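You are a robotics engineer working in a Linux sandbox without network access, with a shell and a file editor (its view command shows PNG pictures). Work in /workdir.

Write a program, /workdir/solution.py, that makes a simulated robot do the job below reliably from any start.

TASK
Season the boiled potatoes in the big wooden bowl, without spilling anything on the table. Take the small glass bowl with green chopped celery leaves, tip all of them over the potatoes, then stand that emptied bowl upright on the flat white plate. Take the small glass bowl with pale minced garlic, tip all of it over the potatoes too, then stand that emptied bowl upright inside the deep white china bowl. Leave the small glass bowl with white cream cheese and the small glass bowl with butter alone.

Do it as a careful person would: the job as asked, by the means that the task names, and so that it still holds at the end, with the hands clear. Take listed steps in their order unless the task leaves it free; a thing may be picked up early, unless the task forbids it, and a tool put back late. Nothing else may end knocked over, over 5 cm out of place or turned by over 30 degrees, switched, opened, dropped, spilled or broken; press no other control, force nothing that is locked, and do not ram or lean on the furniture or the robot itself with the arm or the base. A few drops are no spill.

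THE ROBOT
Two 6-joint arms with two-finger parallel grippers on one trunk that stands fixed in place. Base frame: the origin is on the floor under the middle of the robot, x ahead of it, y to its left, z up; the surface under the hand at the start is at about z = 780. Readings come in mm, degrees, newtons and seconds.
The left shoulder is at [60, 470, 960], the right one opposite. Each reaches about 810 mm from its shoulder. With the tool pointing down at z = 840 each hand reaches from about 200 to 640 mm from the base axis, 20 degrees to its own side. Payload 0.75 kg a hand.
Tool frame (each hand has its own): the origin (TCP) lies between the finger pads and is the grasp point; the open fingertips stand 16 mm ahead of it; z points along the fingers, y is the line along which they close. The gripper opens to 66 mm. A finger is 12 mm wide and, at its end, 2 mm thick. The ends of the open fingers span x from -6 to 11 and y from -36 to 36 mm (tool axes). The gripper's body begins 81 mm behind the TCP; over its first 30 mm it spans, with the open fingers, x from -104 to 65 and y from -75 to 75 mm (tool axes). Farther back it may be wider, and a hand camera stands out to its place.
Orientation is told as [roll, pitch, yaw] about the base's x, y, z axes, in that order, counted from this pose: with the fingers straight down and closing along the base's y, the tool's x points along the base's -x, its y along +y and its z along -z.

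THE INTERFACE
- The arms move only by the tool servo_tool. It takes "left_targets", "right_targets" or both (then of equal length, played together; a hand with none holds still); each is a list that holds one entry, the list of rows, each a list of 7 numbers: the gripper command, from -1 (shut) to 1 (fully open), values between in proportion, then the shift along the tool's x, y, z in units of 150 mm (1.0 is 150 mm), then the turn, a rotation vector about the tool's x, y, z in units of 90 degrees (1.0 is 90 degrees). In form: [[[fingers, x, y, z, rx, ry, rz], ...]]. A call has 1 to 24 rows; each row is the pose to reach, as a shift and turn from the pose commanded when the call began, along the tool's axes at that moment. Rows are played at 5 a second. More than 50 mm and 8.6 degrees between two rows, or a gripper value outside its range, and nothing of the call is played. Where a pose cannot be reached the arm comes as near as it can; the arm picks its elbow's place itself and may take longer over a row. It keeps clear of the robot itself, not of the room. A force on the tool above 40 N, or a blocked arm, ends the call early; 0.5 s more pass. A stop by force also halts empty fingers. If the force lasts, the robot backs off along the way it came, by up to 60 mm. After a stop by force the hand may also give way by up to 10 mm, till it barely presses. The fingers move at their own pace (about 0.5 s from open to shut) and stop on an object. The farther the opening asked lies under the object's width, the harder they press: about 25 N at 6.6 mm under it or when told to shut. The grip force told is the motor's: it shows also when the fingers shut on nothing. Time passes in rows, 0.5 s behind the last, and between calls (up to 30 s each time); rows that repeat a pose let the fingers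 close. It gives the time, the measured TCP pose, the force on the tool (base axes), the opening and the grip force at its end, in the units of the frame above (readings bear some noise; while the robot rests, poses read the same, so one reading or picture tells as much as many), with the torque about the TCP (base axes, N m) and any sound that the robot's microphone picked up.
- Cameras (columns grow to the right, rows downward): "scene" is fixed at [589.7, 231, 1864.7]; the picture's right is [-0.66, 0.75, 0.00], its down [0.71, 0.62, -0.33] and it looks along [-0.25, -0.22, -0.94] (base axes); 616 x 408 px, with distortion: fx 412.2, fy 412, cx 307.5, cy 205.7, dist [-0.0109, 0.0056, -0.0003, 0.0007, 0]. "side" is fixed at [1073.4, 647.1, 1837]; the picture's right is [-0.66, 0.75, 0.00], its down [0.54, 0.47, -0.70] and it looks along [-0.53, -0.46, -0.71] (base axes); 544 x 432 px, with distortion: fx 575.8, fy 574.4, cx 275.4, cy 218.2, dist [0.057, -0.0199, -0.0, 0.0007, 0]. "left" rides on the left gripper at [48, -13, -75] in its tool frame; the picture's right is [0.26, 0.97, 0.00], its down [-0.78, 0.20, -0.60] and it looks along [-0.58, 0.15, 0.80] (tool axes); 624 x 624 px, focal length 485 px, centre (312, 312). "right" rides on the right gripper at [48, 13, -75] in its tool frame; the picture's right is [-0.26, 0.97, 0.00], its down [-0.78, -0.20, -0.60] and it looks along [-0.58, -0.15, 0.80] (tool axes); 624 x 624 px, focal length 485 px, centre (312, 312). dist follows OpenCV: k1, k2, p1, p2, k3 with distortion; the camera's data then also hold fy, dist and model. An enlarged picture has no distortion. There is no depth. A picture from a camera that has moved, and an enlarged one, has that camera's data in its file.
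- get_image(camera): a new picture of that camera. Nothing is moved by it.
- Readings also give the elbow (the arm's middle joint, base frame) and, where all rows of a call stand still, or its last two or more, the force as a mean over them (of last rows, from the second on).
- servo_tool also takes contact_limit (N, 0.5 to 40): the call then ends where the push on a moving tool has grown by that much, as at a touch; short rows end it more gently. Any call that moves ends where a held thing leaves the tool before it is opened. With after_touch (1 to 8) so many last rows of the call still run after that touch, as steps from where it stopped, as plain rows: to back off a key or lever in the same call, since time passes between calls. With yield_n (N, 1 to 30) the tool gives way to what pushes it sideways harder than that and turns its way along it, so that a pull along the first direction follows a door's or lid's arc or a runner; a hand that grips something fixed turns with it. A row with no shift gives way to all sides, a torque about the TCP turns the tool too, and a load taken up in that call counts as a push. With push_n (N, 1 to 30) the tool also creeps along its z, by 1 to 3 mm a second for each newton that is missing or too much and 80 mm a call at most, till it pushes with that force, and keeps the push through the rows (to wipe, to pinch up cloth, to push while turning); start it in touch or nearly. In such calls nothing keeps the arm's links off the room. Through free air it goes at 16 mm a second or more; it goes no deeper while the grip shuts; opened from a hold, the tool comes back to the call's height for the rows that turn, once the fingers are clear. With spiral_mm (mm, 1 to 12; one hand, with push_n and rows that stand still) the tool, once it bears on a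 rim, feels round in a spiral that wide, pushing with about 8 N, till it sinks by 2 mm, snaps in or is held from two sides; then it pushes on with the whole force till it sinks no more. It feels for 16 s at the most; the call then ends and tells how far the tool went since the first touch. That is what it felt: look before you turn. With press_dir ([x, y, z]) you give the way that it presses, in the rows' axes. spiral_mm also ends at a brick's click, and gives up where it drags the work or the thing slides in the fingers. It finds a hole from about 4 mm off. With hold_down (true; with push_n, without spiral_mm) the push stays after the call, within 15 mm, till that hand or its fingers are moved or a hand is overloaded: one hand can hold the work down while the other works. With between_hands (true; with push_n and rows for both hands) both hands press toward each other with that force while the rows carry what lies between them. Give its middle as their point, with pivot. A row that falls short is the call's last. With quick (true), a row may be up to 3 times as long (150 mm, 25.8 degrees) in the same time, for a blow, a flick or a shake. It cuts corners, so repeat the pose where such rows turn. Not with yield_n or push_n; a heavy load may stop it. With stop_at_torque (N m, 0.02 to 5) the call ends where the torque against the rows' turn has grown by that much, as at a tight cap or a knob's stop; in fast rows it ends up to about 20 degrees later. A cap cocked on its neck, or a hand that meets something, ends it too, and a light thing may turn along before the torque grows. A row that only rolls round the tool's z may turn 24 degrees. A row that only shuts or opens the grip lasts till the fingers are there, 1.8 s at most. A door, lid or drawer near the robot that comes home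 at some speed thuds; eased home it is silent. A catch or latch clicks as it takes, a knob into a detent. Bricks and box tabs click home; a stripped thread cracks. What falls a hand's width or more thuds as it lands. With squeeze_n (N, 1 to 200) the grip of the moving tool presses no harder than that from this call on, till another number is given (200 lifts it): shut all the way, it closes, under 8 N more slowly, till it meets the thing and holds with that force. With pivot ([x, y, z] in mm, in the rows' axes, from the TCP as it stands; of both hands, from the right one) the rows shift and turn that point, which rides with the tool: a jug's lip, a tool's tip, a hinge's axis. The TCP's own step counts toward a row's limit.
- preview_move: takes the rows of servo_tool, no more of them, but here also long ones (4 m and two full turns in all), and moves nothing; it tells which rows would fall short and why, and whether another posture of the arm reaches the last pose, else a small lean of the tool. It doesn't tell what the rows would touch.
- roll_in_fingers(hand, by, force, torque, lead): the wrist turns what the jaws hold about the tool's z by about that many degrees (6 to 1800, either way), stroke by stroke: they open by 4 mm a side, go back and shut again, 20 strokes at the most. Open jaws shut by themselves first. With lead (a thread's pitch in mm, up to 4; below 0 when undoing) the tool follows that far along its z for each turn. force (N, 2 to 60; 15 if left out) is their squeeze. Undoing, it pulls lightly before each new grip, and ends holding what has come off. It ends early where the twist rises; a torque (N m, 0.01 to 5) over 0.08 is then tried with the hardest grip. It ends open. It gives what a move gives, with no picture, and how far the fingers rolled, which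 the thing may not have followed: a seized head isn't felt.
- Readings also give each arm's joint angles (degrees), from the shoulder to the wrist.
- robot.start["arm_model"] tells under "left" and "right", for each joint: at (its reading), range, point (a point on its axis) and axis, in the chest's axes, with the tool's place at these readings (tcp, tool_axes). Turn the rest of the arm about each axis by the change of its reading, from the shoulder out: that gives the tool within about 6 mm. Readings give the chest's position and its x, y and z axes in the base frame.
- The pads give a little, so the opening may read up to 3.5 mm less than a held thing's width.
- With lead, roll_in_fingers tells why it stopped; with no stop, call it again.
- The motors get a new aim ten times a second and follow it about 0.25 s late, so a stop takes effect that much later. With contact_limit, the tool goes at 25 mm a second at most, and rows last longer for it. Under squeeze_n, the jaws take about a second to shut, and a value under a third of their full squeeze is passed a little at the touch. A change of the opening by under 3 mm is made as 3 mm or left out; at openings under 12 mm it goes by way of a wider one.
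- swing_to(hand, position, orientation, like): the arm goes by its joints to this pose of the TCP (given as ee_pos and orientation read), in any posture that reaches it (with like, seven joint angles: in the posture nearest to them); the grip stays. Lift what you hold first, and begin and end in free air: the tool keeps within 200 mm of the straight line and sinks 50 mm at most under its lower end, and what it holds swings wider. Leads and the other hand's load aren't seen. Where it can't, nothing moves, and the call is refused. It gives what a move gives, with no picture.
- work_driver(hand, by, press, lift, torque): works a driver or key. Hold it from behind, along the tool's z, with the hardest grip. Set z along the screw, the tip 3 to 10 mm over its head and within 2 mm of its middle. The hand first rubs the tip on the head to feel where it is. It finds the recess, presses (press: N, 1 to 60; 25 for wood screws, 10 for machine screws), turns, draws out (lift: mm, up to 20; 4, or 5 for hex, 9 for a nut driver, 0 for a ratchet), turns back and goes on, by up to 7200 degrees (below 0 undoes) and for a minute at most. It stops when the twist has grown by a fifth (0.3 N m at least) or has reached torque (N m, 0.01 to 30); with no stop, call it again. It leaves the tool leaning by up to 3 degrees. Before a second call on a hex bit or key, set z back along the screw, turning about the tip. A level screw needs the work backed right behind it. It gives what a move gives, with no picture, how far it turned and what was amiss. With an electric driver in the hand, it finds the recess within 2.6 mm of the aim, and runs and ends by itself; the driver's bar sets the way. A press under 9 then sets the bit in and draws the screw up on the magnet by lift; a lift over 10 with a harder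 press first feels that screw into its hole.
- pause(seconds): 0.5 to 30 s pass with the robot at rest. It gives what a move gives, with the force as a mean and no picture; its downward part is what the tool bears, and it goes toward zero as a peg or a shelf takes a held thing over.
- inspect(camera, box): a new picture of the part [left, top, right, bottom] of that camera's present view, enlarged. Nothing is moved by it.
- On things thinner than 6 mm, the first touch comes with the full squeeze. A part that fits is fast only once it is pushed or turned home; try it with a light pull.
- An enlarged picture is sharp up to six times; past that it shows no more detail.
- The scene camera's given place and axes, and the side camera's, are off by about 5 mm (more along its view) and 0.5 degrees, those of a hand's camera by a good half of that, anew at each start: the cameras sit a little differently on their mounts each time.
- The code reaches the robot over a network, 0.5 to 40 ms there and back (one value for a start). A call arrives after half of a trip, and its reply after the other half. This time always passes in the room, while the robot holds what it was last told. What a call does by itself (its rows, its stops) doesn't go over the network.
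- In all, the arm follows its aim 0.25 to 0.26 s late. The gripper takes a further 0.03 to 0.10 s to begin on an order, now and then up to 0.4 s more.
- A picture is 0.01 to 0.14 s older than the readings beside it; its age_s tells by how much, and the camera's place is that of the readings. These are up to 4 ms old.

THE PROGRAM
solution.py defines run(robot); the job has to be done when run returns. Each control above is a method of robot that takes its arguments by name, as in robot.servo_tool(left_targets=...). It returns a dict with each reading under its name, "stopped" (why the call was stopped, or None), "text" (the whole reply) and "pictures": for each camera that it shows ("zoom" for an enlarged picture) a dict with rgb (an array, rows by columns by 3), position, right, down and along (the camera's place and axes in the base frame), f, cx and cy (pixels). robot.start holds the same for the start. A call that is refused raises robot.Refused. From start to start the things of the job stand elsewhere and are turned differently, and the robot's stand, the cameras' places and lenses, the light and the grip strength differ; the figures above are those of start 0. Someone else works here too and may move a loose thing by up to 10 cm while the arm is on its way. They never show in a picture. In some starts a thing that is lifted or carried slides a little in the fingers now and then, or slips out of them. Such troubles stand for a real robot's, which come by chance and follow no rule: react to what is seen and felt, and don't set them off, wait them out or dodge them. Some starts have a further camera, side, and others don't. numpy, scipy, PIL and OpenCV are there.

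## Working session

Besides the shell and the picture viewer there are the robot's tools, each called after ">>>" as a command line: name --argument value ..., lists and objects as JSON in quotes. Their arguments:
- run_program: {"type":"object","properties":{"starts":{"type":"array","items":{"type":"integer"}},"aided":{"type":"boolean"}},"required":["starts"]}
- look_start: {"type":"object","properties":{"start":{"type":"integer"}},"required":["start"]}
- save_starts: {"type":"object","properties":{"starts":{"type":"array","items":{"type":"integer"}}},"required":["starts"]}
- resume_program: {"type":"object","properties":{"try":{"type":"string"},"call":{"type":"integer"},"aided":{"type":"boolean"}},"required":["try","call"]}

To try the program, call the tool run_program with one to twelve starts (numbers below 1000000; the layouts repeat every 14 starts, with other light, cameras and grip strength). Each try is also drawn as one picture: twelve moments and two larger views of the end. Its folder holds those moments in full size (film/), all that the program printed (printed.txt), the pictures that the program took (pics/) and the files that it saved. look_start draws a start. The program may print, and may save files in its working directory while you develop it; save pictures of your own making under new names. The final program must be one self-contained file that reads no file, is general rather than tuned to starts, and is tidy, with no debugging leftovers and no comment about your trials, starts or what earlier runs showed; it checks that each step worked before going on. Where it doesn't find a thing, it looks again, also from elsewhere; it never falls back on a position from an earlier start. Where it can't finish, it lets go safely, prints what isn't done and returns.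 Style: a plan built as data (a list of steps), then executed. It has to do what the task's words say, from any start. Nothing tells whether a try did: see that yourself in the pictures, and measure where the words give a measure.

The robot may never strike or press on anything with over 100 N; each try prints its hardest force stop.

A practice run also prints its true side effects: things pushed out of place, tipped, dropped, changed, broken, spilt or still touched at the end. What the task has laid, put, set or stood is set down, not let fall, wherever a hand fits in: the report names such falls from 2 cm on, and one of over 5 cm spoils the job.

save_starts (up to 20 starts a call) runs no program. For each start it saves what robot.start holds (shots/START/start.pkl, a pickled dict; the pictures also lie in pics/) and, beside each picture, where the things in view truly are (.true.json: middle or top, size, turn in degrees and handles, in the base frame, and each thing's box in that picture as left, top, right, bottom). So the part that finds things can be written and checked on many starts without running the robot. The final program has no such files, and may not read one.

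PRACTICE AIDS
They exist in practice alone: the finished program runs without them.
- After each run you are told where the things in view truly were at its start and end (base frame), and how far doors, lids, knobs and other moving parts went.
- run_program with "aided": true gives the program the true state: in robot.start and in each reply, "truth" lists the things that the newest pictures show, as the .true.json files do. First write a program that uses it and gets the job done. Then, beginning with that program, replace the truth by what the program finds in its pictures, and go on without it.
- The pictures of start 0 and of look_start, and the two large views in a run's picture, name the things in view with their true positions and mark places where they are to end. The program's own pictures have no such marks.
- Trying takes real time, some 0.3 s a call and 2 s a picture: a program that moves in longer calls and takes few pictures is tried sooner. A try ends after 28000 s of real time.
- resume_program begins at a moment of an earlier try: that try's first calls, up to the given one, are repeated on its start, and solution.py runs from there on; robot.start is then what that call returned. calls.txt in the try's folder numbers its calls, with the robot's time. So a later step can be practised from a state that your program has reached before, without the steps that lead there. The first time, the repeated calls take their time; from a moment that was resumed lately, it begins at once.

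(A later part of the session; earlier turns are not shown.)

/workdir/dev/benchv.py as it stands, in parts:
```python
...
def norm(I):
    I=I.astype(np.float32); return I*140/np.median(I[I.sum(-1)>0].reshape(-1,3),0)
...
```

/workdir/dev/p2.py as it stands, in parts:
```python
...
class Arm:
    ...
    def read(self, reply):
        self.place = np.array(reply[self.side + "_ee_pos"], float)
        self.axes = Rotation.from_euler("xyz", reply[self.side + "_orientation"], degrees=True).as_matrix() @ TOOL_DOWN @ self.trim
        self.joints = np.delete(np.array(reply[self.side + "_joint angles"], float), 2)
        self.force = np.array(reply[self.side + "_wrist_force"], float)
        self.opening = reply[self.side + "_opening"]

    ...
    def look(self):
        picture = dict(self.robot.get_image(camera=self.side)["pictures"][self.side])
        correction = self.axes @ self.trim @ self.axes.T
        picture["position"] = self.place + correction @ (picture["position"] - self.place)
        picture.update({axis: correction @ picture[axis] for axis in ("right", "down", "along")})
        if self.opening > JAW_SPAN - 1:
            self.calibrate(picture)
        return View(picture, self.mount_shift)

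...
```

```bash
cd /workdir; for s in 161 162; do grep -B6 "has been moved" runs/120_start$s/log.txt | grep -E "plate guess|#[0-9]+ [rl] |!!" | sed -E 's/ lag.*//; s/ +/ /g' | cut -c1-130; done; echo; for s in 150 157 161 162; do echo $s $(grep -A3 "PIC get_image scene" runs/120_start$s/log.txt | grep -E "plate guess" | grep -v "480" | sed -E 's/.*\] ([0-9.-]+) \[.*/\1/'); echo $s $(grep -A3 "PIC get_image scene" runs/120_start$s/log.txt | grep -E "china bowl guess" | grep -v "480" | sed -E 's/.*\] ([0-9.-]+) \[.*/\1/'); done; grep -l "wooden bowl wasn't" runs/*/printed.txt; sed -n '/stand the garlic/,/!!/p' runs/120_start157/log.txt | grep -vE "match_(fingers)|wooden|white plate|PIC get_image scene|landing" | sed -E 's/woode\[[^ ]* //; s/get_image //; s/ plate\[[^ ]*//; s/ q \[[^]]*\]//; s/\[ +/[/g; s/ +/ /g; s/(lag \[[^]]*\]) \[[^]]*\]/\1/' | cut -c1-150 | head -48
```

```text
 #14 r n2 [ 557.6 -262.1 871.9]
 match_vessel white plate guess [ 439. -235. 799.] 0.36 [ 454. -256. 799.]
!! Setback('the white plate has been moved')
 #41 r n2 [ 406.3 -206.6 883.8]
 match_vessel white plate guess [ 441. -203. 799.] 0.59 [ 460. -210. 799.]
!! Setback('the white plate has been moved')
 #46 r n4 [ 405.4 -207.7 902.2]
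 match_vessel white plate guess [ 460. -210. 799.] 0.63 [ 441. -203. 799.]
!! Setback('the white plate has been moved')

150 0.48 0.48 0.41 0.62 0.61 0.79 0.79 0.79 0.79 0.78 0.79 0.79 0.79 0.79 0.79
150 0.93 0.93 0.93 0.93 0.93 0.73 0.75 0.76 0.81 0.79 0.85 0.82 0.81 0.82 0.78
157 0.67 0.66 0.66 0.70 0.70 0.82 0.79 0.73 0.68 0.68 0.82 0.82 0.83 0.82 0.82 0.83 0.83 0.82 0.82 0.82 0.82 0.82 0.82
157 0.90 0.90 0.90 0.89 0.89 0.89 0.90 0.89 0.89 0.89 0.48 0.46 0.48 0.62 0.60 0.67 0.73 0.69 0.66 0.71 0.64 0.69 0.68
161 0.37 0.35 0.36 0.37 0.37 0.36 0.53 0.51 0.70 0.70 0.70 0.69 0.69
161 0.91 0.91 0.91 0.91 0.91 0.91 0.91 0.91 0.91 0.91 0.91 0.80 0.74
162 0.58 0.58 0.60 0.64 0.59 0.63 0.65 0.59 0.76 0.75 0.76 0.76 0.76
162 0.92 0.92 0.92 0.92 0.92 0.92 0.92 0.92 0.36 0.37 0.35 0.76 0.71
runs/035_start0/printed.txt
runs/036_start21/printed.txt
== stand stand the garlic bowl in the china bowl
 choose_azimuth 30.08
 #146 l n15 [346.4 327.6 925.1] lag [0.2 -2.5 4.3] F [1.6 -0.3 7.4] gap 3.7 res 5.2 t 243
 #147 PIC left glass[399,-245,807]/0 glass[372,295,920]/28 servi[366,296,814]/0
 match_held_rim 0.54 10.00
 grip 9.5 -> 9.5
 #148 PIC left glass[399,-245,807]/0 glass[372,295,920]/28 servi[366,296,814]/0
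 match_vessel china bowl guess [363.1 295.8 846.8] 0.73 [364.1 278.8 846.8]
 #149 l n5 [343.9 307.3 901.7] lag [-3. -0.2 0.8] F [-12.8 4.2 -2.7] gap 3.7 res -0.7 t 245
 match_vessel china bowl guess [366. 288. 847.] 0.62 [364. 288. 847.]
 #151 PIC left glass[399,-245,807]/0 glass[366,278,886]/7 servi[366,296,814]/0
 match_held_rim 0.65 9.25
 grip 9.5 -> 9.5
 #152 l n2 [351.3 303.7 889.8] lag [1.2 -1.4 5.5] F [3. 0. 6.5] gap 3.7 res 5.5 t 246
 match_vessel china bowl guess [366. 288. 847.] 0.60 [366. 290. 847.]
 #154 PIC left glass[399,-245,807]/0 glass[373,275,875]/6 servi[366,296,814]/0
 match_held_rim 0.64 8.75
 grip 9.5 -> 9.5
 #155 l n3 [348. 304.9 864.6] lag [2.1 -1.5 5. ] F [4.1 -0.2 6.6] gap 3.7 res 5.3 t 247
 #156 PIC left glass[399,-245,807]/0 glass[369,276,850]/6 servi[366,296,814]/0
 match_held_rim 0.61 9.25
 grip 9.5 -> 9.5
 #157 l n2 [347.8 303.8 847.3] lag [2.8 -2.6 5.2] F [3.7 -1.4 5.7] gap 3.7 res 5.0 t 248
 #158 PIC left glass[399,-245,807]/0 glass[368,274,832]/7 servi[366,296,814]/0
 match_held_rim 0.59 9.25
 grip 9.5 -> 9.5
 #159 l n1 [347. 304.1 843.4] lag [2. -2.3 5.3] F [3.9 -0.4 6. ] gap 3.7 res 5.2 t 249
 #160 l n1 [347.4 303.8 839.9] lag [2.4 -2.6 5.8] F [3.6 -0.5 6.7] gap 3.7 res 5.7 t 250
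 #161 l n1 [346.9 303.8 835.7] lag [1.9 -2.6 5.6] F [1. 0.5 7.4] gap 3.7 res 5.9 t 251
 #162 l n1 [347.9 303.3 832.6] lag [2.9 -3.1 6.5] F [2.5 0. 9.9] gap 3.7 res 7.4 t 252
 #163 l n1 [348.3 302.9 828.7] lag [3.3 -3.5 6.6] F [2.8 -0.4 9.7] gap 4.1 res 7.3 t 252
 #164 l n1 [348.3 302.6 824.6] lag [3.3 -3.8 6.5] F [3.6 1.5 9.8] gap 4.8 res 7.3 t 254
 #165 l n1 [348.5 303.1 822.4] lag [3.5 -3.3 8.3] F [1.1 2.1 14.9] gap 5.1 res 10.4 t 254
 #166 l n1 [348.2 303.2 822.2] lag [3.2 -3.2 3.5] F [2. 1.5 3.2] gap 5.1 res 3.1 t 255
 #167 l n4 [348.6 303.5 822.3] lag [3.6 -2.9 3.6] F [5.3 -1.9 -0.6] gap 16.0 res 1.6 t 257
 #168 l n8 [332. 319.9 883.8] lag [-5.2 -0.8 -8.1] F [-1.6 -0.4 -10.6] gap 16.0 res -8.4 t 259
 #169 l n4 [374.8 318.1 930.3] lag [-4.3 0.5 -9.7] F [-1.4 -1.6 -9.7] gap 66.0 res -8.9 t 261
 #170 PIC left glass[399,-245,807]/0 glass[368,277,812]/11 servi[366,294,814]/0
 match_glass guess [369.6 270.4 828.5] 0.50 [366.9 276.4 835.2]
 fit_glass 0.90 [366.1 280.9 833.6] ax[-3.7 10.3]
 match_vessel china bowl guess [366.1 280.9 851.6] 0.64 [366.1 299.9 851.6]
!! Setback('the garlic bowl stands off the middle of the china bowl')
== stand stand the garlic bowl in the china bowl
 choose_azimuth 30.24
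 #227 l n15 [349.9 329. 926.3] lag [1.4 -1. 6.2] F [0.4 -2.2 6.5] gap 2.7 res 5.8 t 365
 #228 PIC left glass[399,-245,807]/0 glass[375,296,922]/28 servi[366,295,814]/0
 match_held_rim 0.53 11.00
 grip 10.4 -> 10.4
```

```bash
cd /workdir; cat > dev/aim2.py <<'E'
import re,glob,numpy as np
np.set_printoptions(suppress=True,precision=1,linewidth=200)
R=[]
for f in sorted(glob.glob('runs/*/log.txt')):
    n=int(f.split('/')[1][:3])
    if n<66: continue
    T=open(f).read()
    for sec in T.split('\n==')[1:]:
        if not sec.startswith(' stand stand the garlic'): continue
        L=sec.split('\n'); g=h=None; ch=None; last=None; sc=None
        for i,l in enumerate(L):
            m=re.search(r'match_vessel china bowl guess \[(.*?)\] ([-\d.]+) \[(.*?)\]',l)
            if m and g is None: g,h=[np.array(m[k].split(),float)[:2] for k in(1,3)]; sc=float(m[2])
            if 'PIC' in l and 'left' in l:
                m=re.search(r'servi\[(.*?)\]',l); G=re.findall(r'glass\[(.*?)\]/(\d+)',l)
                if m and G:
                    c=np.array(m[1].split(','),float)[:2]; p=np.array(G[-1][0].split(','),float)
                    if ch is None: ch=c
                    if p[1]>100 and 822<p[2]<890: last=p[:2]
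                    if p[1]>100 and p[2]<815: end=(p,int(G[-1][1]),c); break
        else: continue
        if g is None or sc<0.45: continue
        R.append((f[5:17],sc,g-ch,h-ch,None if last is None else last-h,end[0][:2]-ch,end[0][:2]-end[2],end[1]))
for r in R:
    if r[4] is not None: print(r[0],r[1],'g',r[2],'h',r[3],'d',r[4],'miss',r[3]+r[4],'end',r[6],r[7])
g,h,e=[np.array([r[k] for r in R]) for k in(2,3,5)]
print(len(R),'g',g.mean(0),g.std(0),'h',h.mean(0),h.std(0),'end-ch0',e.mean(0),e.std(0))
for w in (0,0.25,0.5,0.75,1):
    m=e+w*(g-h); print(w,m.mean(0),m.std(0),np.percentile(np.linalg.norm(m-m.mean(0),axis=1),[50,90,100]))
E
python3 dev/aim2.py
```

```text
111_start100 0.88 g [7.3 0.4] h [0.3 3.4] d [ 3.7 -5.4] miss [ 4. -2.] end [ 8. -4.] 0
111_start106 0.87 g [-5.2 -9.9] h [-11.2 -14.9] d [8.2 1.9] miss [ -3. -13.] end [ 0. -8.] 0
111_start113 0.82 g [3.4 3.5] h [-7.6 23.5] d [ 3.6 -7.5] miss [-4. 16.] end [3. 9.] 0
111_start119 0.74 g [ 2.4 -0.8] h [6.4 6.2] d [ 8.6 -5.2] miss [15.  1.] end [13. -1.] 6
111_start138 0.91 g [2.5 6.6] h [-5.5  8.6] d [ 1.5 -5.6] miss [-4.  3.] end [1. 3.] 0
111_start140 0.92 g [-1.5  2.1] h [ 4.5 -2.9] d [ 0.5 -6.1] miss [ 5. -9.] end [ 4. -7.] 0
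112_start106 0.94 g [ -7.  -10.9] h [ -6.  -13.9] d [9.  0.9] miss [  3. -13.] end [  3. -10.] 3
112_start113 0.93 g [3.8 7.8] h [ 2.8 12.8] d [ 3.2 -2.8] miss [ 6. 10.] end [3. 8.] 0
115_start165 0.91 g [-1.6  3.7] h [-2.6 -5.3] d [ 6.6 -1.7] miss [ 4. -7.] end [ 6. -7.] 0
116_start109 0.88 g [5.3 0.6] h [-3.7 -6.4] d [6.7 0.4] miss [ 3. -6.] end [ 5. -7.] 0
116_start149 0.9 g [1.4 5.5] h [-4.6 -0.5] d [ 2.6 -4.5] miss [-2. -5.] end [ 0. -8.] 0
116_start152 0.81 g [6.4 3.5] h [-3.6  8.5] d [ 1.6 -5.5] miss [-2.  3.] end [ 4. -2.] 0
116_start155 0.85 g [5.7 3.5] h [-0.3 13.5] d [ 2.3 -4.5] miss [2. 9.] end [4. 4.] 0
116_start158 0.83 g [0.  4.6] h [-18.   -5.4] d [10.   6.4] miss [-8.  1.] end [-5.  0.] 0
116_start161 0.66 g [-4.2 -6.4] h [ -6.2 -27.4] d [ 8.2 -5.6] miss [  2. -33.] end [  0. -13.] 7
116_start165 0.84 g [5.8 1.1] h [-2.2 -5.9] d [ 6.2 -2.1] miss [ 4. -8.] end [ 6. -7.] 0
116_start54/ 0.87 g [10.7  4.3] h [-4.3  7.3] d [ 1.3 -6.3] miss [-3.  1.] end [ 2. -4.] 0
117_start165 0.82 g [ 5.3 -3.7] h [-1.7  1.3] d [ 8.7 -1.3] miss [7. 0.] end [ 9. -1.] 0
119_start165 0.83 g [ 4.7 -4.7] h [-3.3  1.3] d [6.3 0.7] miss [3. 2.] end [7. 0.] 0
120_start150 0.87 g [-1.1 -1.3] h [-0.1  2.7] d [ 6.1 -3.7] miss [ 6. -1.] end [ 8. -2.] 0
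120_start150 0.77 g [-2.1 -1.3] h [-0.1 -1.3] d [ 7.1 -4.7] miss [ 7. -6.] end [ 7. -6.] 0
120_start157 0.73 g [-2.9 -0.2] h [ -1.9 -17.2] d [ 3.9 -4.8] miss [  2. -22.] end [  2. -17.] 11
120_start157 0.89 g [-0.9  0.8] h [-2.9  7.8] d [ 3.9 -1.8] miss [1. 6.] end [4. 1.] 0
120_start161 0.74 g [-3.6 -6.3] h [5.4 6.7] d [ 6.6 -3.7] miss [12.  3.] end [8. 3.] 0
56 g [2.3 1.1] [4.  4.9] h [-3.4  0.1] [5.9 8.9] end-ch0 [0.4 0.9] [7.1 8. ]
0 [0.4 0.9] [7.1 8. ] [ 8.6 16.6 20.9]
0.25 [1.8 1.2] [5.8 6.5] [ 6.9 13.6 17.1]
0.5 [3.3 1.5] [4.9 5.3] [ 5.7 11.3 14.1]
0.75 [4.7 1.7] [4.6 4.8] [ 5.5 10.5 14. ]
1 [6.1 2. ] [5.  5.2] [ 6.  11.2 15.6]
```

```bash
cd /workdir && ls dev && wc -l dev/p1.py dev/p2.py dev/p3.py && cat dev/build.sh && cat dev/p3.py
```

```text
after.py
aim.py
aim2.py
ba.py
base.py
bench.py
benchv.py
build.sh
chunk.py
cmp.py
collect.py
crop.py
crop2.py
dep.py
dep2.py
e1.py
e2.py
e3.py
e4.py
e5.py
e6.py
e7.py
e7v.py
e8.py
e9.py
empty.py
ends.py
fault.py
fault2.py
fault3.py
fault4.py
fin.py
fin2.py
final_043.py
final_078.py
final_081.py
final_094.py
final_097.py
final_113.py
force_left.py
g1.py
g2.py
g3.py
g4.py
g5.py
gl.py
h1.py
h2.py
h3.py
h4.py
h5.py
h6.py
h7.py
h8.py
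hook.py
k1.py
k2.py
k3.py
l1.py
l2.py
l3.py
l4.py
left.py
lg.sh
lib.py
m1.py
m2.py
m3.py
m4.py
m5.py
marg.py
old
old2
old3
p1.py
p1_prev.py
p2.py
p2_043.py
p2_078.py
p2_113.py
p3.py
p3_043.py
p3_078.py
p3_113.py
pairs.py
probe.py
probe165.py
probe_state.py
probeh.py
probev.py
res.py
res2.py
rows.py
rs.py
s1.py
sh1.py
sh2.py
show.py
shut.py
shut2.py
shutv.py
slide.py
specks.py
spoon.py
spoon2.py
stray.py
t1.py
t10.py
t11.py
t2.py
t3.py
t4.py
t5.py
t6.py
t7.py
t8.py
t9.py
tang.py
tilt.py
v.py
v1.py
v2.py
v3.py
v4.py
v5.py
v6.py
v7.py
vis.py
when.py
when2.py
when3.py
when4.py
when5.py
when6.py
x1.py
  398 dev/p1.py
  320 dev/p2.py
  463 dev/p3.py
 1181 total
cd /workdir
cat dev/p1.py dev/p2.py dev/p3.py > solution.py
[ "$1" = dev ] && cat dev/hook.py >> solution.py
python3 -c "import solution" && wc -l solution.py
# ---------------------------------------------------------------- finding things

VESSELS = [WOOD, PLATE, CHINA]
TABLE_MIDDLE = np.array([480.0, 20.0, TABLE])
TILES = [np.array([x, y, FILL_Z]) for x in (360.0, 640.0) for y in (-300.0, 30.0, 360.0)]
LOOKOUTS = np.array([[61.0, 5.0, 67.0, -3.0, 101.0, 20.0],  # postures from which a hand's camera overlooks the table
                     [54.0, 0.0, 73.0, 0.0, 107.0, 54.0],
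                     [37.0, -18.0, 92.0, 0.0, 107.0, 37.0]])


class Scene:
    """Where the middles of the rims are, as the fixed cameras tell."""

    def __init__(self, robot, arms):
        self.robot, self.arms = robot, arms
        self.cameras = [name for name in ("scene", "side") if name in robot.start["pictures"]]
        self.places, self.alarms = {}, 0
        self.bystanders = []     # spoon and jug as cylinders, with x and y counted from the wooden bowl
        self.bias = np.zeros(3)  # from a place in these pictures to the same place for the hands

    def look(self, camera):
        return View(self.robot.get_image(camera=camera)["pictures"][camera])

    def enlarge(self, camera, wide, centre, half):
        corners = wide.project(centre + 1.1 * half * spokes(UP, 12))
        low = np.clip(corners.min(0), 0, wide.size - 20)
        high = np.clip(corners.max(0), low + 20, wide.size)
        reply = self.robot.inspect(camera=camera, box=[int(v) for v in (*low, *high)])
        return View(reply["pictures"]["zoom"], white=wide.white)

    def hand_views(self):
        """Pictures that the free hands take from high over the table."""
        for arm in self.arms:
            for lookout in LOOKOUTS if arm.gap > 0 else []:
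                arm.swing(lookout)
                view = arm.look_past_fingers()
                arm.park()
                yield view, TABLE_MIDDLE, 520

    def wide_views(self):
        for camera in self.cameras:
            yield self.look(camera), TABLE_MIDDLE, 520
        yield from self.hand_views()

    def close_views(self, tiles):
        for camera in self.cameras:
            wide = self.look(camera)
            for tile in tiles:
                yield self.enlarge(camera, wide, tile, 215), tile, 200
        yield from self.hand_views()

    def find_vessels(self, vessels):
        missing = list(vessels)
        for view, centre, reach in self.wide_views():
            for vessel in list(missing):
                score, place = match_vessel(view, vessel, at_height(centre, vessel.rim_z), reach, least=0.75)
                if score > 0.66:
                    self.places[vessel] = place
                    missing.remove(vessel)
                    if vessel is WOOD:
                        self.bystanders = self.find_bystanders(view, place) or self.bystanders
            if not missing:
                return
        raise Setback(f"the {missing[0].name} isn't to be seen")

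    @staticmethod
    def find_bystanders(view, wood):
        """The spoon that leans in the wooden bowl, and the jug beside it."""
        grid, image, valid = view.plan(wood + 25 * UP, 260, 2.0)
        spoon = (grid - wood)[colour_mask("purple", image, view.white) & valid]
        cells = np.unique(np.round(spoon[:, :2] / 15), axis=0) * 15
        found = [(x, y, 16.0, WOOD.rim_z + 20 + 0.6 * np.clip(np.hypot(x, y) - WOOD.radius, -50, 75)) for x, y in cells]
        score, jug = match_vessel(view, JUG, at_height(wood, JUG.rim_z), 260)
        return found + ([(*(jug - wood)[:2], 100.0, TABLE + 120)] if score > 0.55 else [])

    def find_filled(self, glass, hint):
        for view, centre, reach in self.close_views(sorted(TILES, key=lambda tile: apart(tile, hint))):
            share, patch = match_filling(view, glass, centre, reach, self.places[WOOD])
            if share > 0.6:
                score, place = match_ring(view, at_height(patch, glass.rim_z), 25)
                if score > 0.45:
                    self.places[glass] = place
                    return
        raise Setback(f"the {glass.name} isn't to be seen")

    def find_emptied(self, glass, hint, reach):
        for view, _, _ in self.close_views([hint]):
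            score, place = match_ring(view, hint, reach)
            if score > 0.4:
                self.places[glass] = place
                return
        raise Setback(f"the emptied {glass.name} isn't to be seen")

    def glimpse(self, vessels):
        """Those of the vessels that show though a hand partly hides them, each with its new place if it has been moved."""
        seen = {}
        for camera, slack in zip(self.cameras, (20, 35)):
            view = self.look(camera)
            for vessel in vessels:
                score, place = match_vessel(view, vessel, self.places[vessel], 120)
                if score > 0.3:
                    seen.setdefault(vessel, place if apart(place, self.places[vessel]) > slack else None)
            if len(seen) == len(vessels):
                break
        return seen

    def still_there(self, vessel):
        seen = self.glimpse([vessel])
        return vessel in seen and seen[vessel] is None

    def expect_unmoved(self):
        """Make sure that no vessel has been moved. A glimpse can mislead, so only the first few alarms are heeded."""
        for vessel, place in self.glimpse(VESSELS).items():
            if place is not None and self.alarms < 3:
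                self.places[vessel], self.alarms = place, self.alarms + 1
                raise Setback(f"the {vessel.name} has been moved")

    def offset(self, arm):
        return self.bias + arm.rise * UP

    def place(self, vessel, arm):
        return self.places[vessel] + self.offset(arm)

    def obstacles(self, arm, *but):
        """All that stands about, as cylinders (x, y, radius, top) where that arm will meet them."""
        wood = self.places[WOOD]
        cylinders = [(*place[:2], vessel.radius + 2, place[2]) for vessel, place in self.places.items() if vessel not in but]
        cylinders += [(wood[0] + x, wood[1] + y, radius, top) for x, y, radius, top in self.bystanders]
        return np.array(cylinders) + np.insert(self.offset(arm), 2, 0.0)


# ---------------------------------------------------------------- doing the steps

WIDE_GAP, SLIM_GAP, NARROW_GAP = 34.0, 16.0, 7.0  # openings of the jaws on the way in and out
EMPTY_JAWS = 1.0                                  # a glass wall keeps them wider than this
SAFE_DEPTH = -1.0                                 # a shallower pinch won't do for tipping, nor for feeling a floor
BLOCKED = 8.5                                     # more resistance than friction puts up against a sinking hand
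ATTEMPTS = 6


@dataclass
class Bowl:
    """How far the work on one glass bowl has got."""
    arm: Arm = None
    grip: Grip = None          # while it is held
    origin: np.ndarray = None  # where the hand took it from
    takings: int = 0
    tippings: int = 0
    emptied: bool = False
    leftovers: bool = False
    stood: bool = False
    checked: bool = False


class Job:
    def __init__(self, robot):
        self.arms = [Arm(robot, side) for side in ("right", "left")]
        for arm in self.arms:
            if arm.side in robot.start["pictures"]:
                arm.calibrate(robot.start["pictures"][arm.side])
        self.scene = Scene(robot, self.arms)
        self.bowls = {step.glass: Bowl() for step in PLAN}

    def due(self, step):
        bowl = self.bowls[step.glass]
        done = {"take": bowl.grip is not None or bowl.stood, "tip": bowl.emptied, "stand": bowl.stood, "check": bowl.checked}
        return not done[step.action]

    # ---- take

    def take(self, step):
        glass, target, bowl, scene = step.glass, step.target, self.bowls[step.glass], self.scene
        before = scene.places.get(glass)
        for arm in self.arms:
            arm.park()
        scene.find_vessels(VESSELS)
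        if bowl.tippings:
            scene.find_emptied(glass, at_height(before, glass.rim_z), 110)
        else:
            scene.find_filled(glass, scene.places[target] if before is None else before)
        seen = scene.places[glass]
        arm = bowl.arm = min(self.arms, key=lambda a: sum(apart(a.linkage.shoulder, scene.places[v]) for v in (glass, target)))
        housed = apart(seen, scene.places[target]) < target.radius - GLASS_FOOT
        guess = scene.place(glass, arm) + housed * target.floor * UP
        grip = Grip(arm.sense)
        azimuth = choose_azimuth(arm, grip, guess, scene.obstacles(arm, glass, target if housed else None))
        if azimuth is None:
            raise Setback(f"there is no room for the hand at the {glass.name}")
        arm.gap = JAW_SPAN
        arm.swing_to(*grip.overlooking(guess, azimuth))

        view = arm.look()
        rim, axis = self.spot_glass(view, guess, 50)
        seen_twice = before is not None and apart(before, seen) < 6
        if apart(rim, guess) > 28 and not seen_twice:
            raise Setback(f"the {glass.name} isn't where it was seen")
        if housed and bowl.emptied and not self.judge_stood(step, view, rim):
            return
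        if not housed:
            rim = arm.place + arm.level(axis) @ (rim - arm.place)
        tight = housed and target.tight
        try:
            rim = self.pinch(arm, azimuth, rim, tight, glass.leafy and not bowl.tippings)
        except Setback:
            if tight and bowl.leftovers:  # the last bits aren't worth upsetting it
                bowl.emptied = bowl.stood = True
            raise
        if not bowl.tippings:
            scene.bias, arm.rise = FLAT * (rim - seen), rim[2] - glass.rim_z
        bowl.grip, bowl.origin = Grip(arm.sense, rim[2] - arm.place[2]), rim
        bowl.takings += 1

    @staticmethod
    def spot_glass(view, guess, reach):
        """The middle and axis of a standing glass bowl's rim, as a hand's camera shows it from above."""
        score, centre = match_glass(view, guess, reach, 0.12)
        share, centre, axis = fit_glass(view, centre, 8.0)
        if score < 0.25 or share < 0.25 or angle_between(axis, UP) > 14:
            raise Setback("no upright glass bowl shows under the hand")
        return centre, axis

    @staticmethod
    def track_glass(view, rim, reach):
        """The middle of that rim from close by, where the fingers hide much of it; None if it doesn't show."""
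        score, centre = match_glass(view, rim, reach, 0.0)
        share, centre, _ = fit_glass(view, centre, 0.4)
        return centre if min(score, share) > 0.15 else None

    def sink(self, arm, pose, height):
        """Go down to a pose that high over the goal. While the way ought to be free, feel and see that it is."""
        arm.steer(*pose)
        if height > 12 and arm.resistance() > BLOCKED:
            raise Setback(f"something is in the {arm.side} hand's way")
        if height >= NEAR:
            self.scene.expect_unmoved()

    def pinch(self, arm, azimuth, rim, tight, leafy):
        """Come down with a finger on either side of the wall, and shut them; gives the rim's last place.
        The jaws narrow while their tips are above the filling. Above leaves they close lightly and glide
        down the wall, since a leaf that got between finger and wall would be flicked out."""
        grip = Grip(arm.sense, flare=GLASS_FLARE - 6 * tight)

        def come_to(*heights):
            place, axes = grip.upright(rim, azimuth)
            for height in heights:
                self.sink(arm, (place - height * axes[:, 2], axes), height)

        arm.gap = SLIM_GAP if tight else WIDE_GAP
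        come_to(NEAR + 40, NEAR + 20, NEAR)
        rim = self.track_glass(arm.look(), rim, 14)
        if rim is None:
            raise Setback("the glass bowl no longer shows under the hand")
        come_to(NEAR - 15, 15)
        closer = self.track_glass(arm.look(), rim, 10)
        rim = rim if closer is None else closer
        place, axes = grip.upright(rim, azimuth)
        if abs((place - arm.place) @ axes[:, 1]) > 5:
            come_to(13)
        arm.set_jaws(NARROW_GAP)
        if leafy:
            come_to(9)
            arm.shut_jaws(TOUCH)
            if arm.opening > EMPTY_JAWS:
                come_to(3, -1)
        else:
            come_to(6, 0)
        arm.shut_jaws(SQUEEZE)
        if not EMPTY_JAWS < arm.opening < NARROW_GAP or arm.place[2] > place[2] + 8:
            raise Setback("the fingers didn't get the glass bowl's wall")
        return rim

    def carry(self, glass, place, axes):
        """Take the bowl to that pose of the hand, above what stands between."""
        bowl = self.bowls[glass]
        arm, grip = bowl.arm, bowl.grip
        start, end = grip.rim(*arm.pose), grip.rim(place, axes)
        height = carry_height(start, end, self.scene.obstacles(arm, glass)) + SAG
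        first = grip.upright(at_height(start, max(height, start[2])), grip.azimuth(arm.axes))
        arm.follow([first, (place + max(0.0, height - end[2]) * UP, axes), (place, axes)])
        self.watch_grip(glass)

    def watch_grip(self, glass):
        """Make sure that the bowl is still held, and see how far it has slid in the fingers."""
        bowl = self.bowls[glass]
        if bowl.arm.opening < EMPTY_JAWS:
            raise Setback(f"the {glass.name} has slipped out of the fingers")
        bowl.grip = bowl.grip.as_slid(bowl.arm.look(), *bowl.arm.pose)

    def confirm_from_aside(self, glass, vessel, pose):
        """Hold the bowl aside while that vessel is found anew, and come back to the pose if it hasn't moved."""
        bowl, before = self.bowls[glass], self.scene.places[vessel]
        arm = bowl.arm
        aside = at_height(arm.linkage.shoulder + 470 * heading(-5 * arm.sense), TABLE + 200)
        self.carry(glass, *bowl.grip.upright(aside, -65 * arm.sense))
        self.scene.find_vessels([vessel])
        if apart(before, self.scene.places[vessel]) > 8:
            raise Setback(f"the {vessel.name} wasn't where it had been seen")
        self.carry(glass, *pose)

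    def put_back(self, glass):
        bowl = self.bowls[glass]
        arm = bowl.arm
        azimuth = choose_azimuth(arm, bowl.grip, bowl.origin, self.scene.obstacles(arm, glass), arm.pose)
        azimuth = bowl.grip.azimuth(arm.axes) if azimuth is None else azimuth
        self.carry(glass, *bowl.grip.upright(bowl.origin + HOVER * UP, azimuth))
        self.set_down(glass, bowl.origin, azimuth)

    # ---- tip

    def tip(self, step):
        glass, bowl, scene = step.glass, self.bowls[step.glass], self.scene
        arm = bowl.arm
        poses = choose_pour(arm, bowl.grip, scene.place(step.target, arm), scene.obstacles(arm, glass), arm.pose)
        if poses is None:
            raise Setback(f"the arm can't tip the {glass.name} over the potatoes")
        self.carry(glass, *poses[0])
        if bowl.grip.depth < SAFE_DEPTH and bowl.takings < 3:
            self.put_back(glass)
            raise Setback(f"the {glass.name} has slid in the fingers")
        if not scene.still_there(step.target):
            self.confirm_from_aside(glass, step.target, poses[0])
        try:
            arm.follow(poses, stride=20.0, twist=7.0)
            place, axes = poses[-1]
            arm.play([(place + lift * UP, axes) for lift in (0, 0, 14, -6, 14, -6, 14, 0, 0)])
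            bowl.tippings += 1
            bowl.emptied, bowl.leftovers = True, False
        finally:
            reached = np.argmin([np.linalg.norm(turn_vector(arm.axes.T @ axes)) for _, axes in poses])
            arm.follow([(place + SAG * UP, axes) for place, axes in poses[reached::-1]], stride=30.0, twist=8.0)

    # ---- stand

    def stand(self, step):
        glass, target, bowl, scene = step.glass, step.target, self.bowls[step.glass], self.scene
        arm = bowl.arm
        seat = (target.floor + GLASS_HEIGHT - target.height) * UP
        goal = scene.place(target, arm)
        azimuth = choose_azimuth(arm, bowl.grip, goal + seat, scene.obstacles(arm, glass, target), arm.pose)
        if azimuth is None:
            raise Setback(f"there is no room for the hand at the {target.name}")
        leaning = turn(-28 * heading(azimuth + 90)) @ bowl.grip.upright(goal, azimuth)[1]
        lookout = bowl.grip.holding(at_height(goal, TABLE + arm.rise + 150), leaning)
        self.carry(glass, *lookout)
        view = arm.look_past_fingers()
        view.mask(view.project(bowl.grip.rim(*arm.pose) + (GLASS_RADIUS + 2) * spokes(arm.axes @ bowl.grip.axis, 60)))
        score, seen = match_vessel(view, target, goal, 40, step=1.0, least=0.22)
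        if score > 0.45:
            goal = seen
        else:
            self.confirm_from_aside(glass, target, lookout)
        self.set_down(glass, goal + seat, azimuth, tight=target.tight)
        view = arm.look()
        flaw = self.judge_stood(step, view, self.spot_glass(view, scene.place(glass, arm), 30)[0])
        if flaw:
            raise Setback(flaw)

    def judge_stood(self, step, view, rim):
        """Accept an upright bowl at its place, as the hand's camera shows it from above, or tell what has to be mended."""
        glass, target, bowl = step.glass, step.target, self.bowls[step.glass]
        around = at_height(rim, rim[2] + target.height - target.floor - GLASS_HEIGHT)
        score, seen = match_vessel(view, target, around, target.room + 35, step=1.0, least=0.3)
        if score > 0.45 and apart(rim, seen) > target.room + 9 and bowl.takings < 4:
            return f"the {glass.name} stands off the middle of the {target.name}"
        bowl.leftovers = shows_leftovers(view, glass, rim)
        if bowl.leftovers and bowl.tippings < (2 if target.tight else 3):
            bowl.emptied = False
            return f"something is left in the {glass.name}"
        bowl.stood = True
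        return None

    def set_down(self, glass, rim, azimuth, tight=False):
        """Lower the bowl till it bears, let go, draw the fingers out and come to overlook it.
        A bowl that hangs by the fingertips would tip before it bore, so it goes by height alone."""
        bowl = self.bowls[glass]
        arm = bowl.arm
        for height in (80, 60, 40, 22):
            self.sink(arm, bowl.grip.landing(rim + height * UP, azimuth, tight), height)
            self.watch_grip(glass)
        grip = bowl.grip
        seated = grip.landing(rim, azimuth, tight)[0][2]
        free = [min(arm.resistance(), 6.0)]
        while arm.resistance() < np.median(free) + 4.2 and (grip.depth > SAFE_DEPTH or arm.place[2] > seated + 1):
            free.append(arm.resistance())
            if len(free) > 14:
                raise Setback("the glass bowl met nothing to stand on")
            arm.shift(-4 * UP)
        if arm.place[2] > seated + 27:
            raise Setback("the glass bowl met something too soon")
        rim = grip.rim(*arm.pose)
        arm.shift((arm.resistance() - np.median(free)) * UP)
        bowl.grip, self.scene.places[glass] = None, rim - self.scene.offset(arm)
        self.withdraw(arm)
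        arm.steer(*grip.overlooking(rim, azimuth), stride=20.0)

    @staticmethod
    def withdraw(arm):
        """Open the jaws a little and draw them back along the fingers, then open them wide."""
        arm.set_jaws(max(arm.gap, SLIM_GAP))
        arm.shift(-(SAG + NEAR) * arm.axes[:, 2], stride=10.0)
        arm.gap = JAW_SPAN

    # ---- check

    def check(self, step):
        bowl, scene = self.bowls[step.glass], self.scene
        for arm in self.arms:
            arm.park()
        scene.find_vessels([step.target])
        seat = at_height(scene.places[step.target], step.glass.rim_z + step.target.floor)
        try:
            scene.find_emptied(step.glass, seat, step.target.room + 20)
        except Setback:
            bowl.stood = False
            raise
        bowl.checked = True

    # ---- when something has gone wrong

    def recover(self):
        """Note a bowl that has got away, and bring the empty hands up into free air."""
        for glass, bowl in self.bowls.items():
            if bowl.grip is not None and bowl.arm.opening < EMPTY_JAWS:
                self.scene.places[glass] = at_height(bowl.grip.rim(*bowl.arm.pose) - self.scene.bias, glass.rim_z)
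                bowl.grip = None
        for arm in self.arms:
            if arm.gap < JAW_SPAN and not any(bowl.grip and bowl.arm is arm for bowl in self.bowls.values()):
                self.withdraw(arm)
                arm.shift((HOVER - NEAR) * UP)

    def clear_hands(self):
        """Put a bowl that is still held back where it came from, and swing the arms aside."""
        for glass, bowl in self.bowls.items():
            if bowl.grip is not None:
                self.put_back(glass)
        for arm in self.arms:
            arm.park()


def attempt(robot, action, *arguments):
    """Run an action; print what went wrong with it and tell whether it worked."""
    try:
        action(*arguments)
        return True
    except (Setback, robot.Refused) as trouble:
        print(f"Trouble: {trouble}.")
        return False


def run(robot):
    job = Job(robot)
    failures = dict.fromkeys(PLAN, 0)
    while (step := next(filter(job.due, PLAN), None)) is not None and failures[step] < ATTEMPTS:
        if not attempt(robot, getattr(job, step.action), step):
            failures[step] += 1
            attempt(robot, job.recover)
    for _ in range(3):
        if attempt(robot, job.clear_hands):
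            break
        attempt(robot, job.recover)
    undone = [step.words for step in PLAN if job.due(step)]
    undone += [f"get the last bits out of the {glass.name}" for glass, bowl in job.bowls.items() if bowl.leftovers]
    print(f"Not done: {'; '.join(undone)}." if undone else "Both bowls are emptied over the potatoes and stand in their places.")
```

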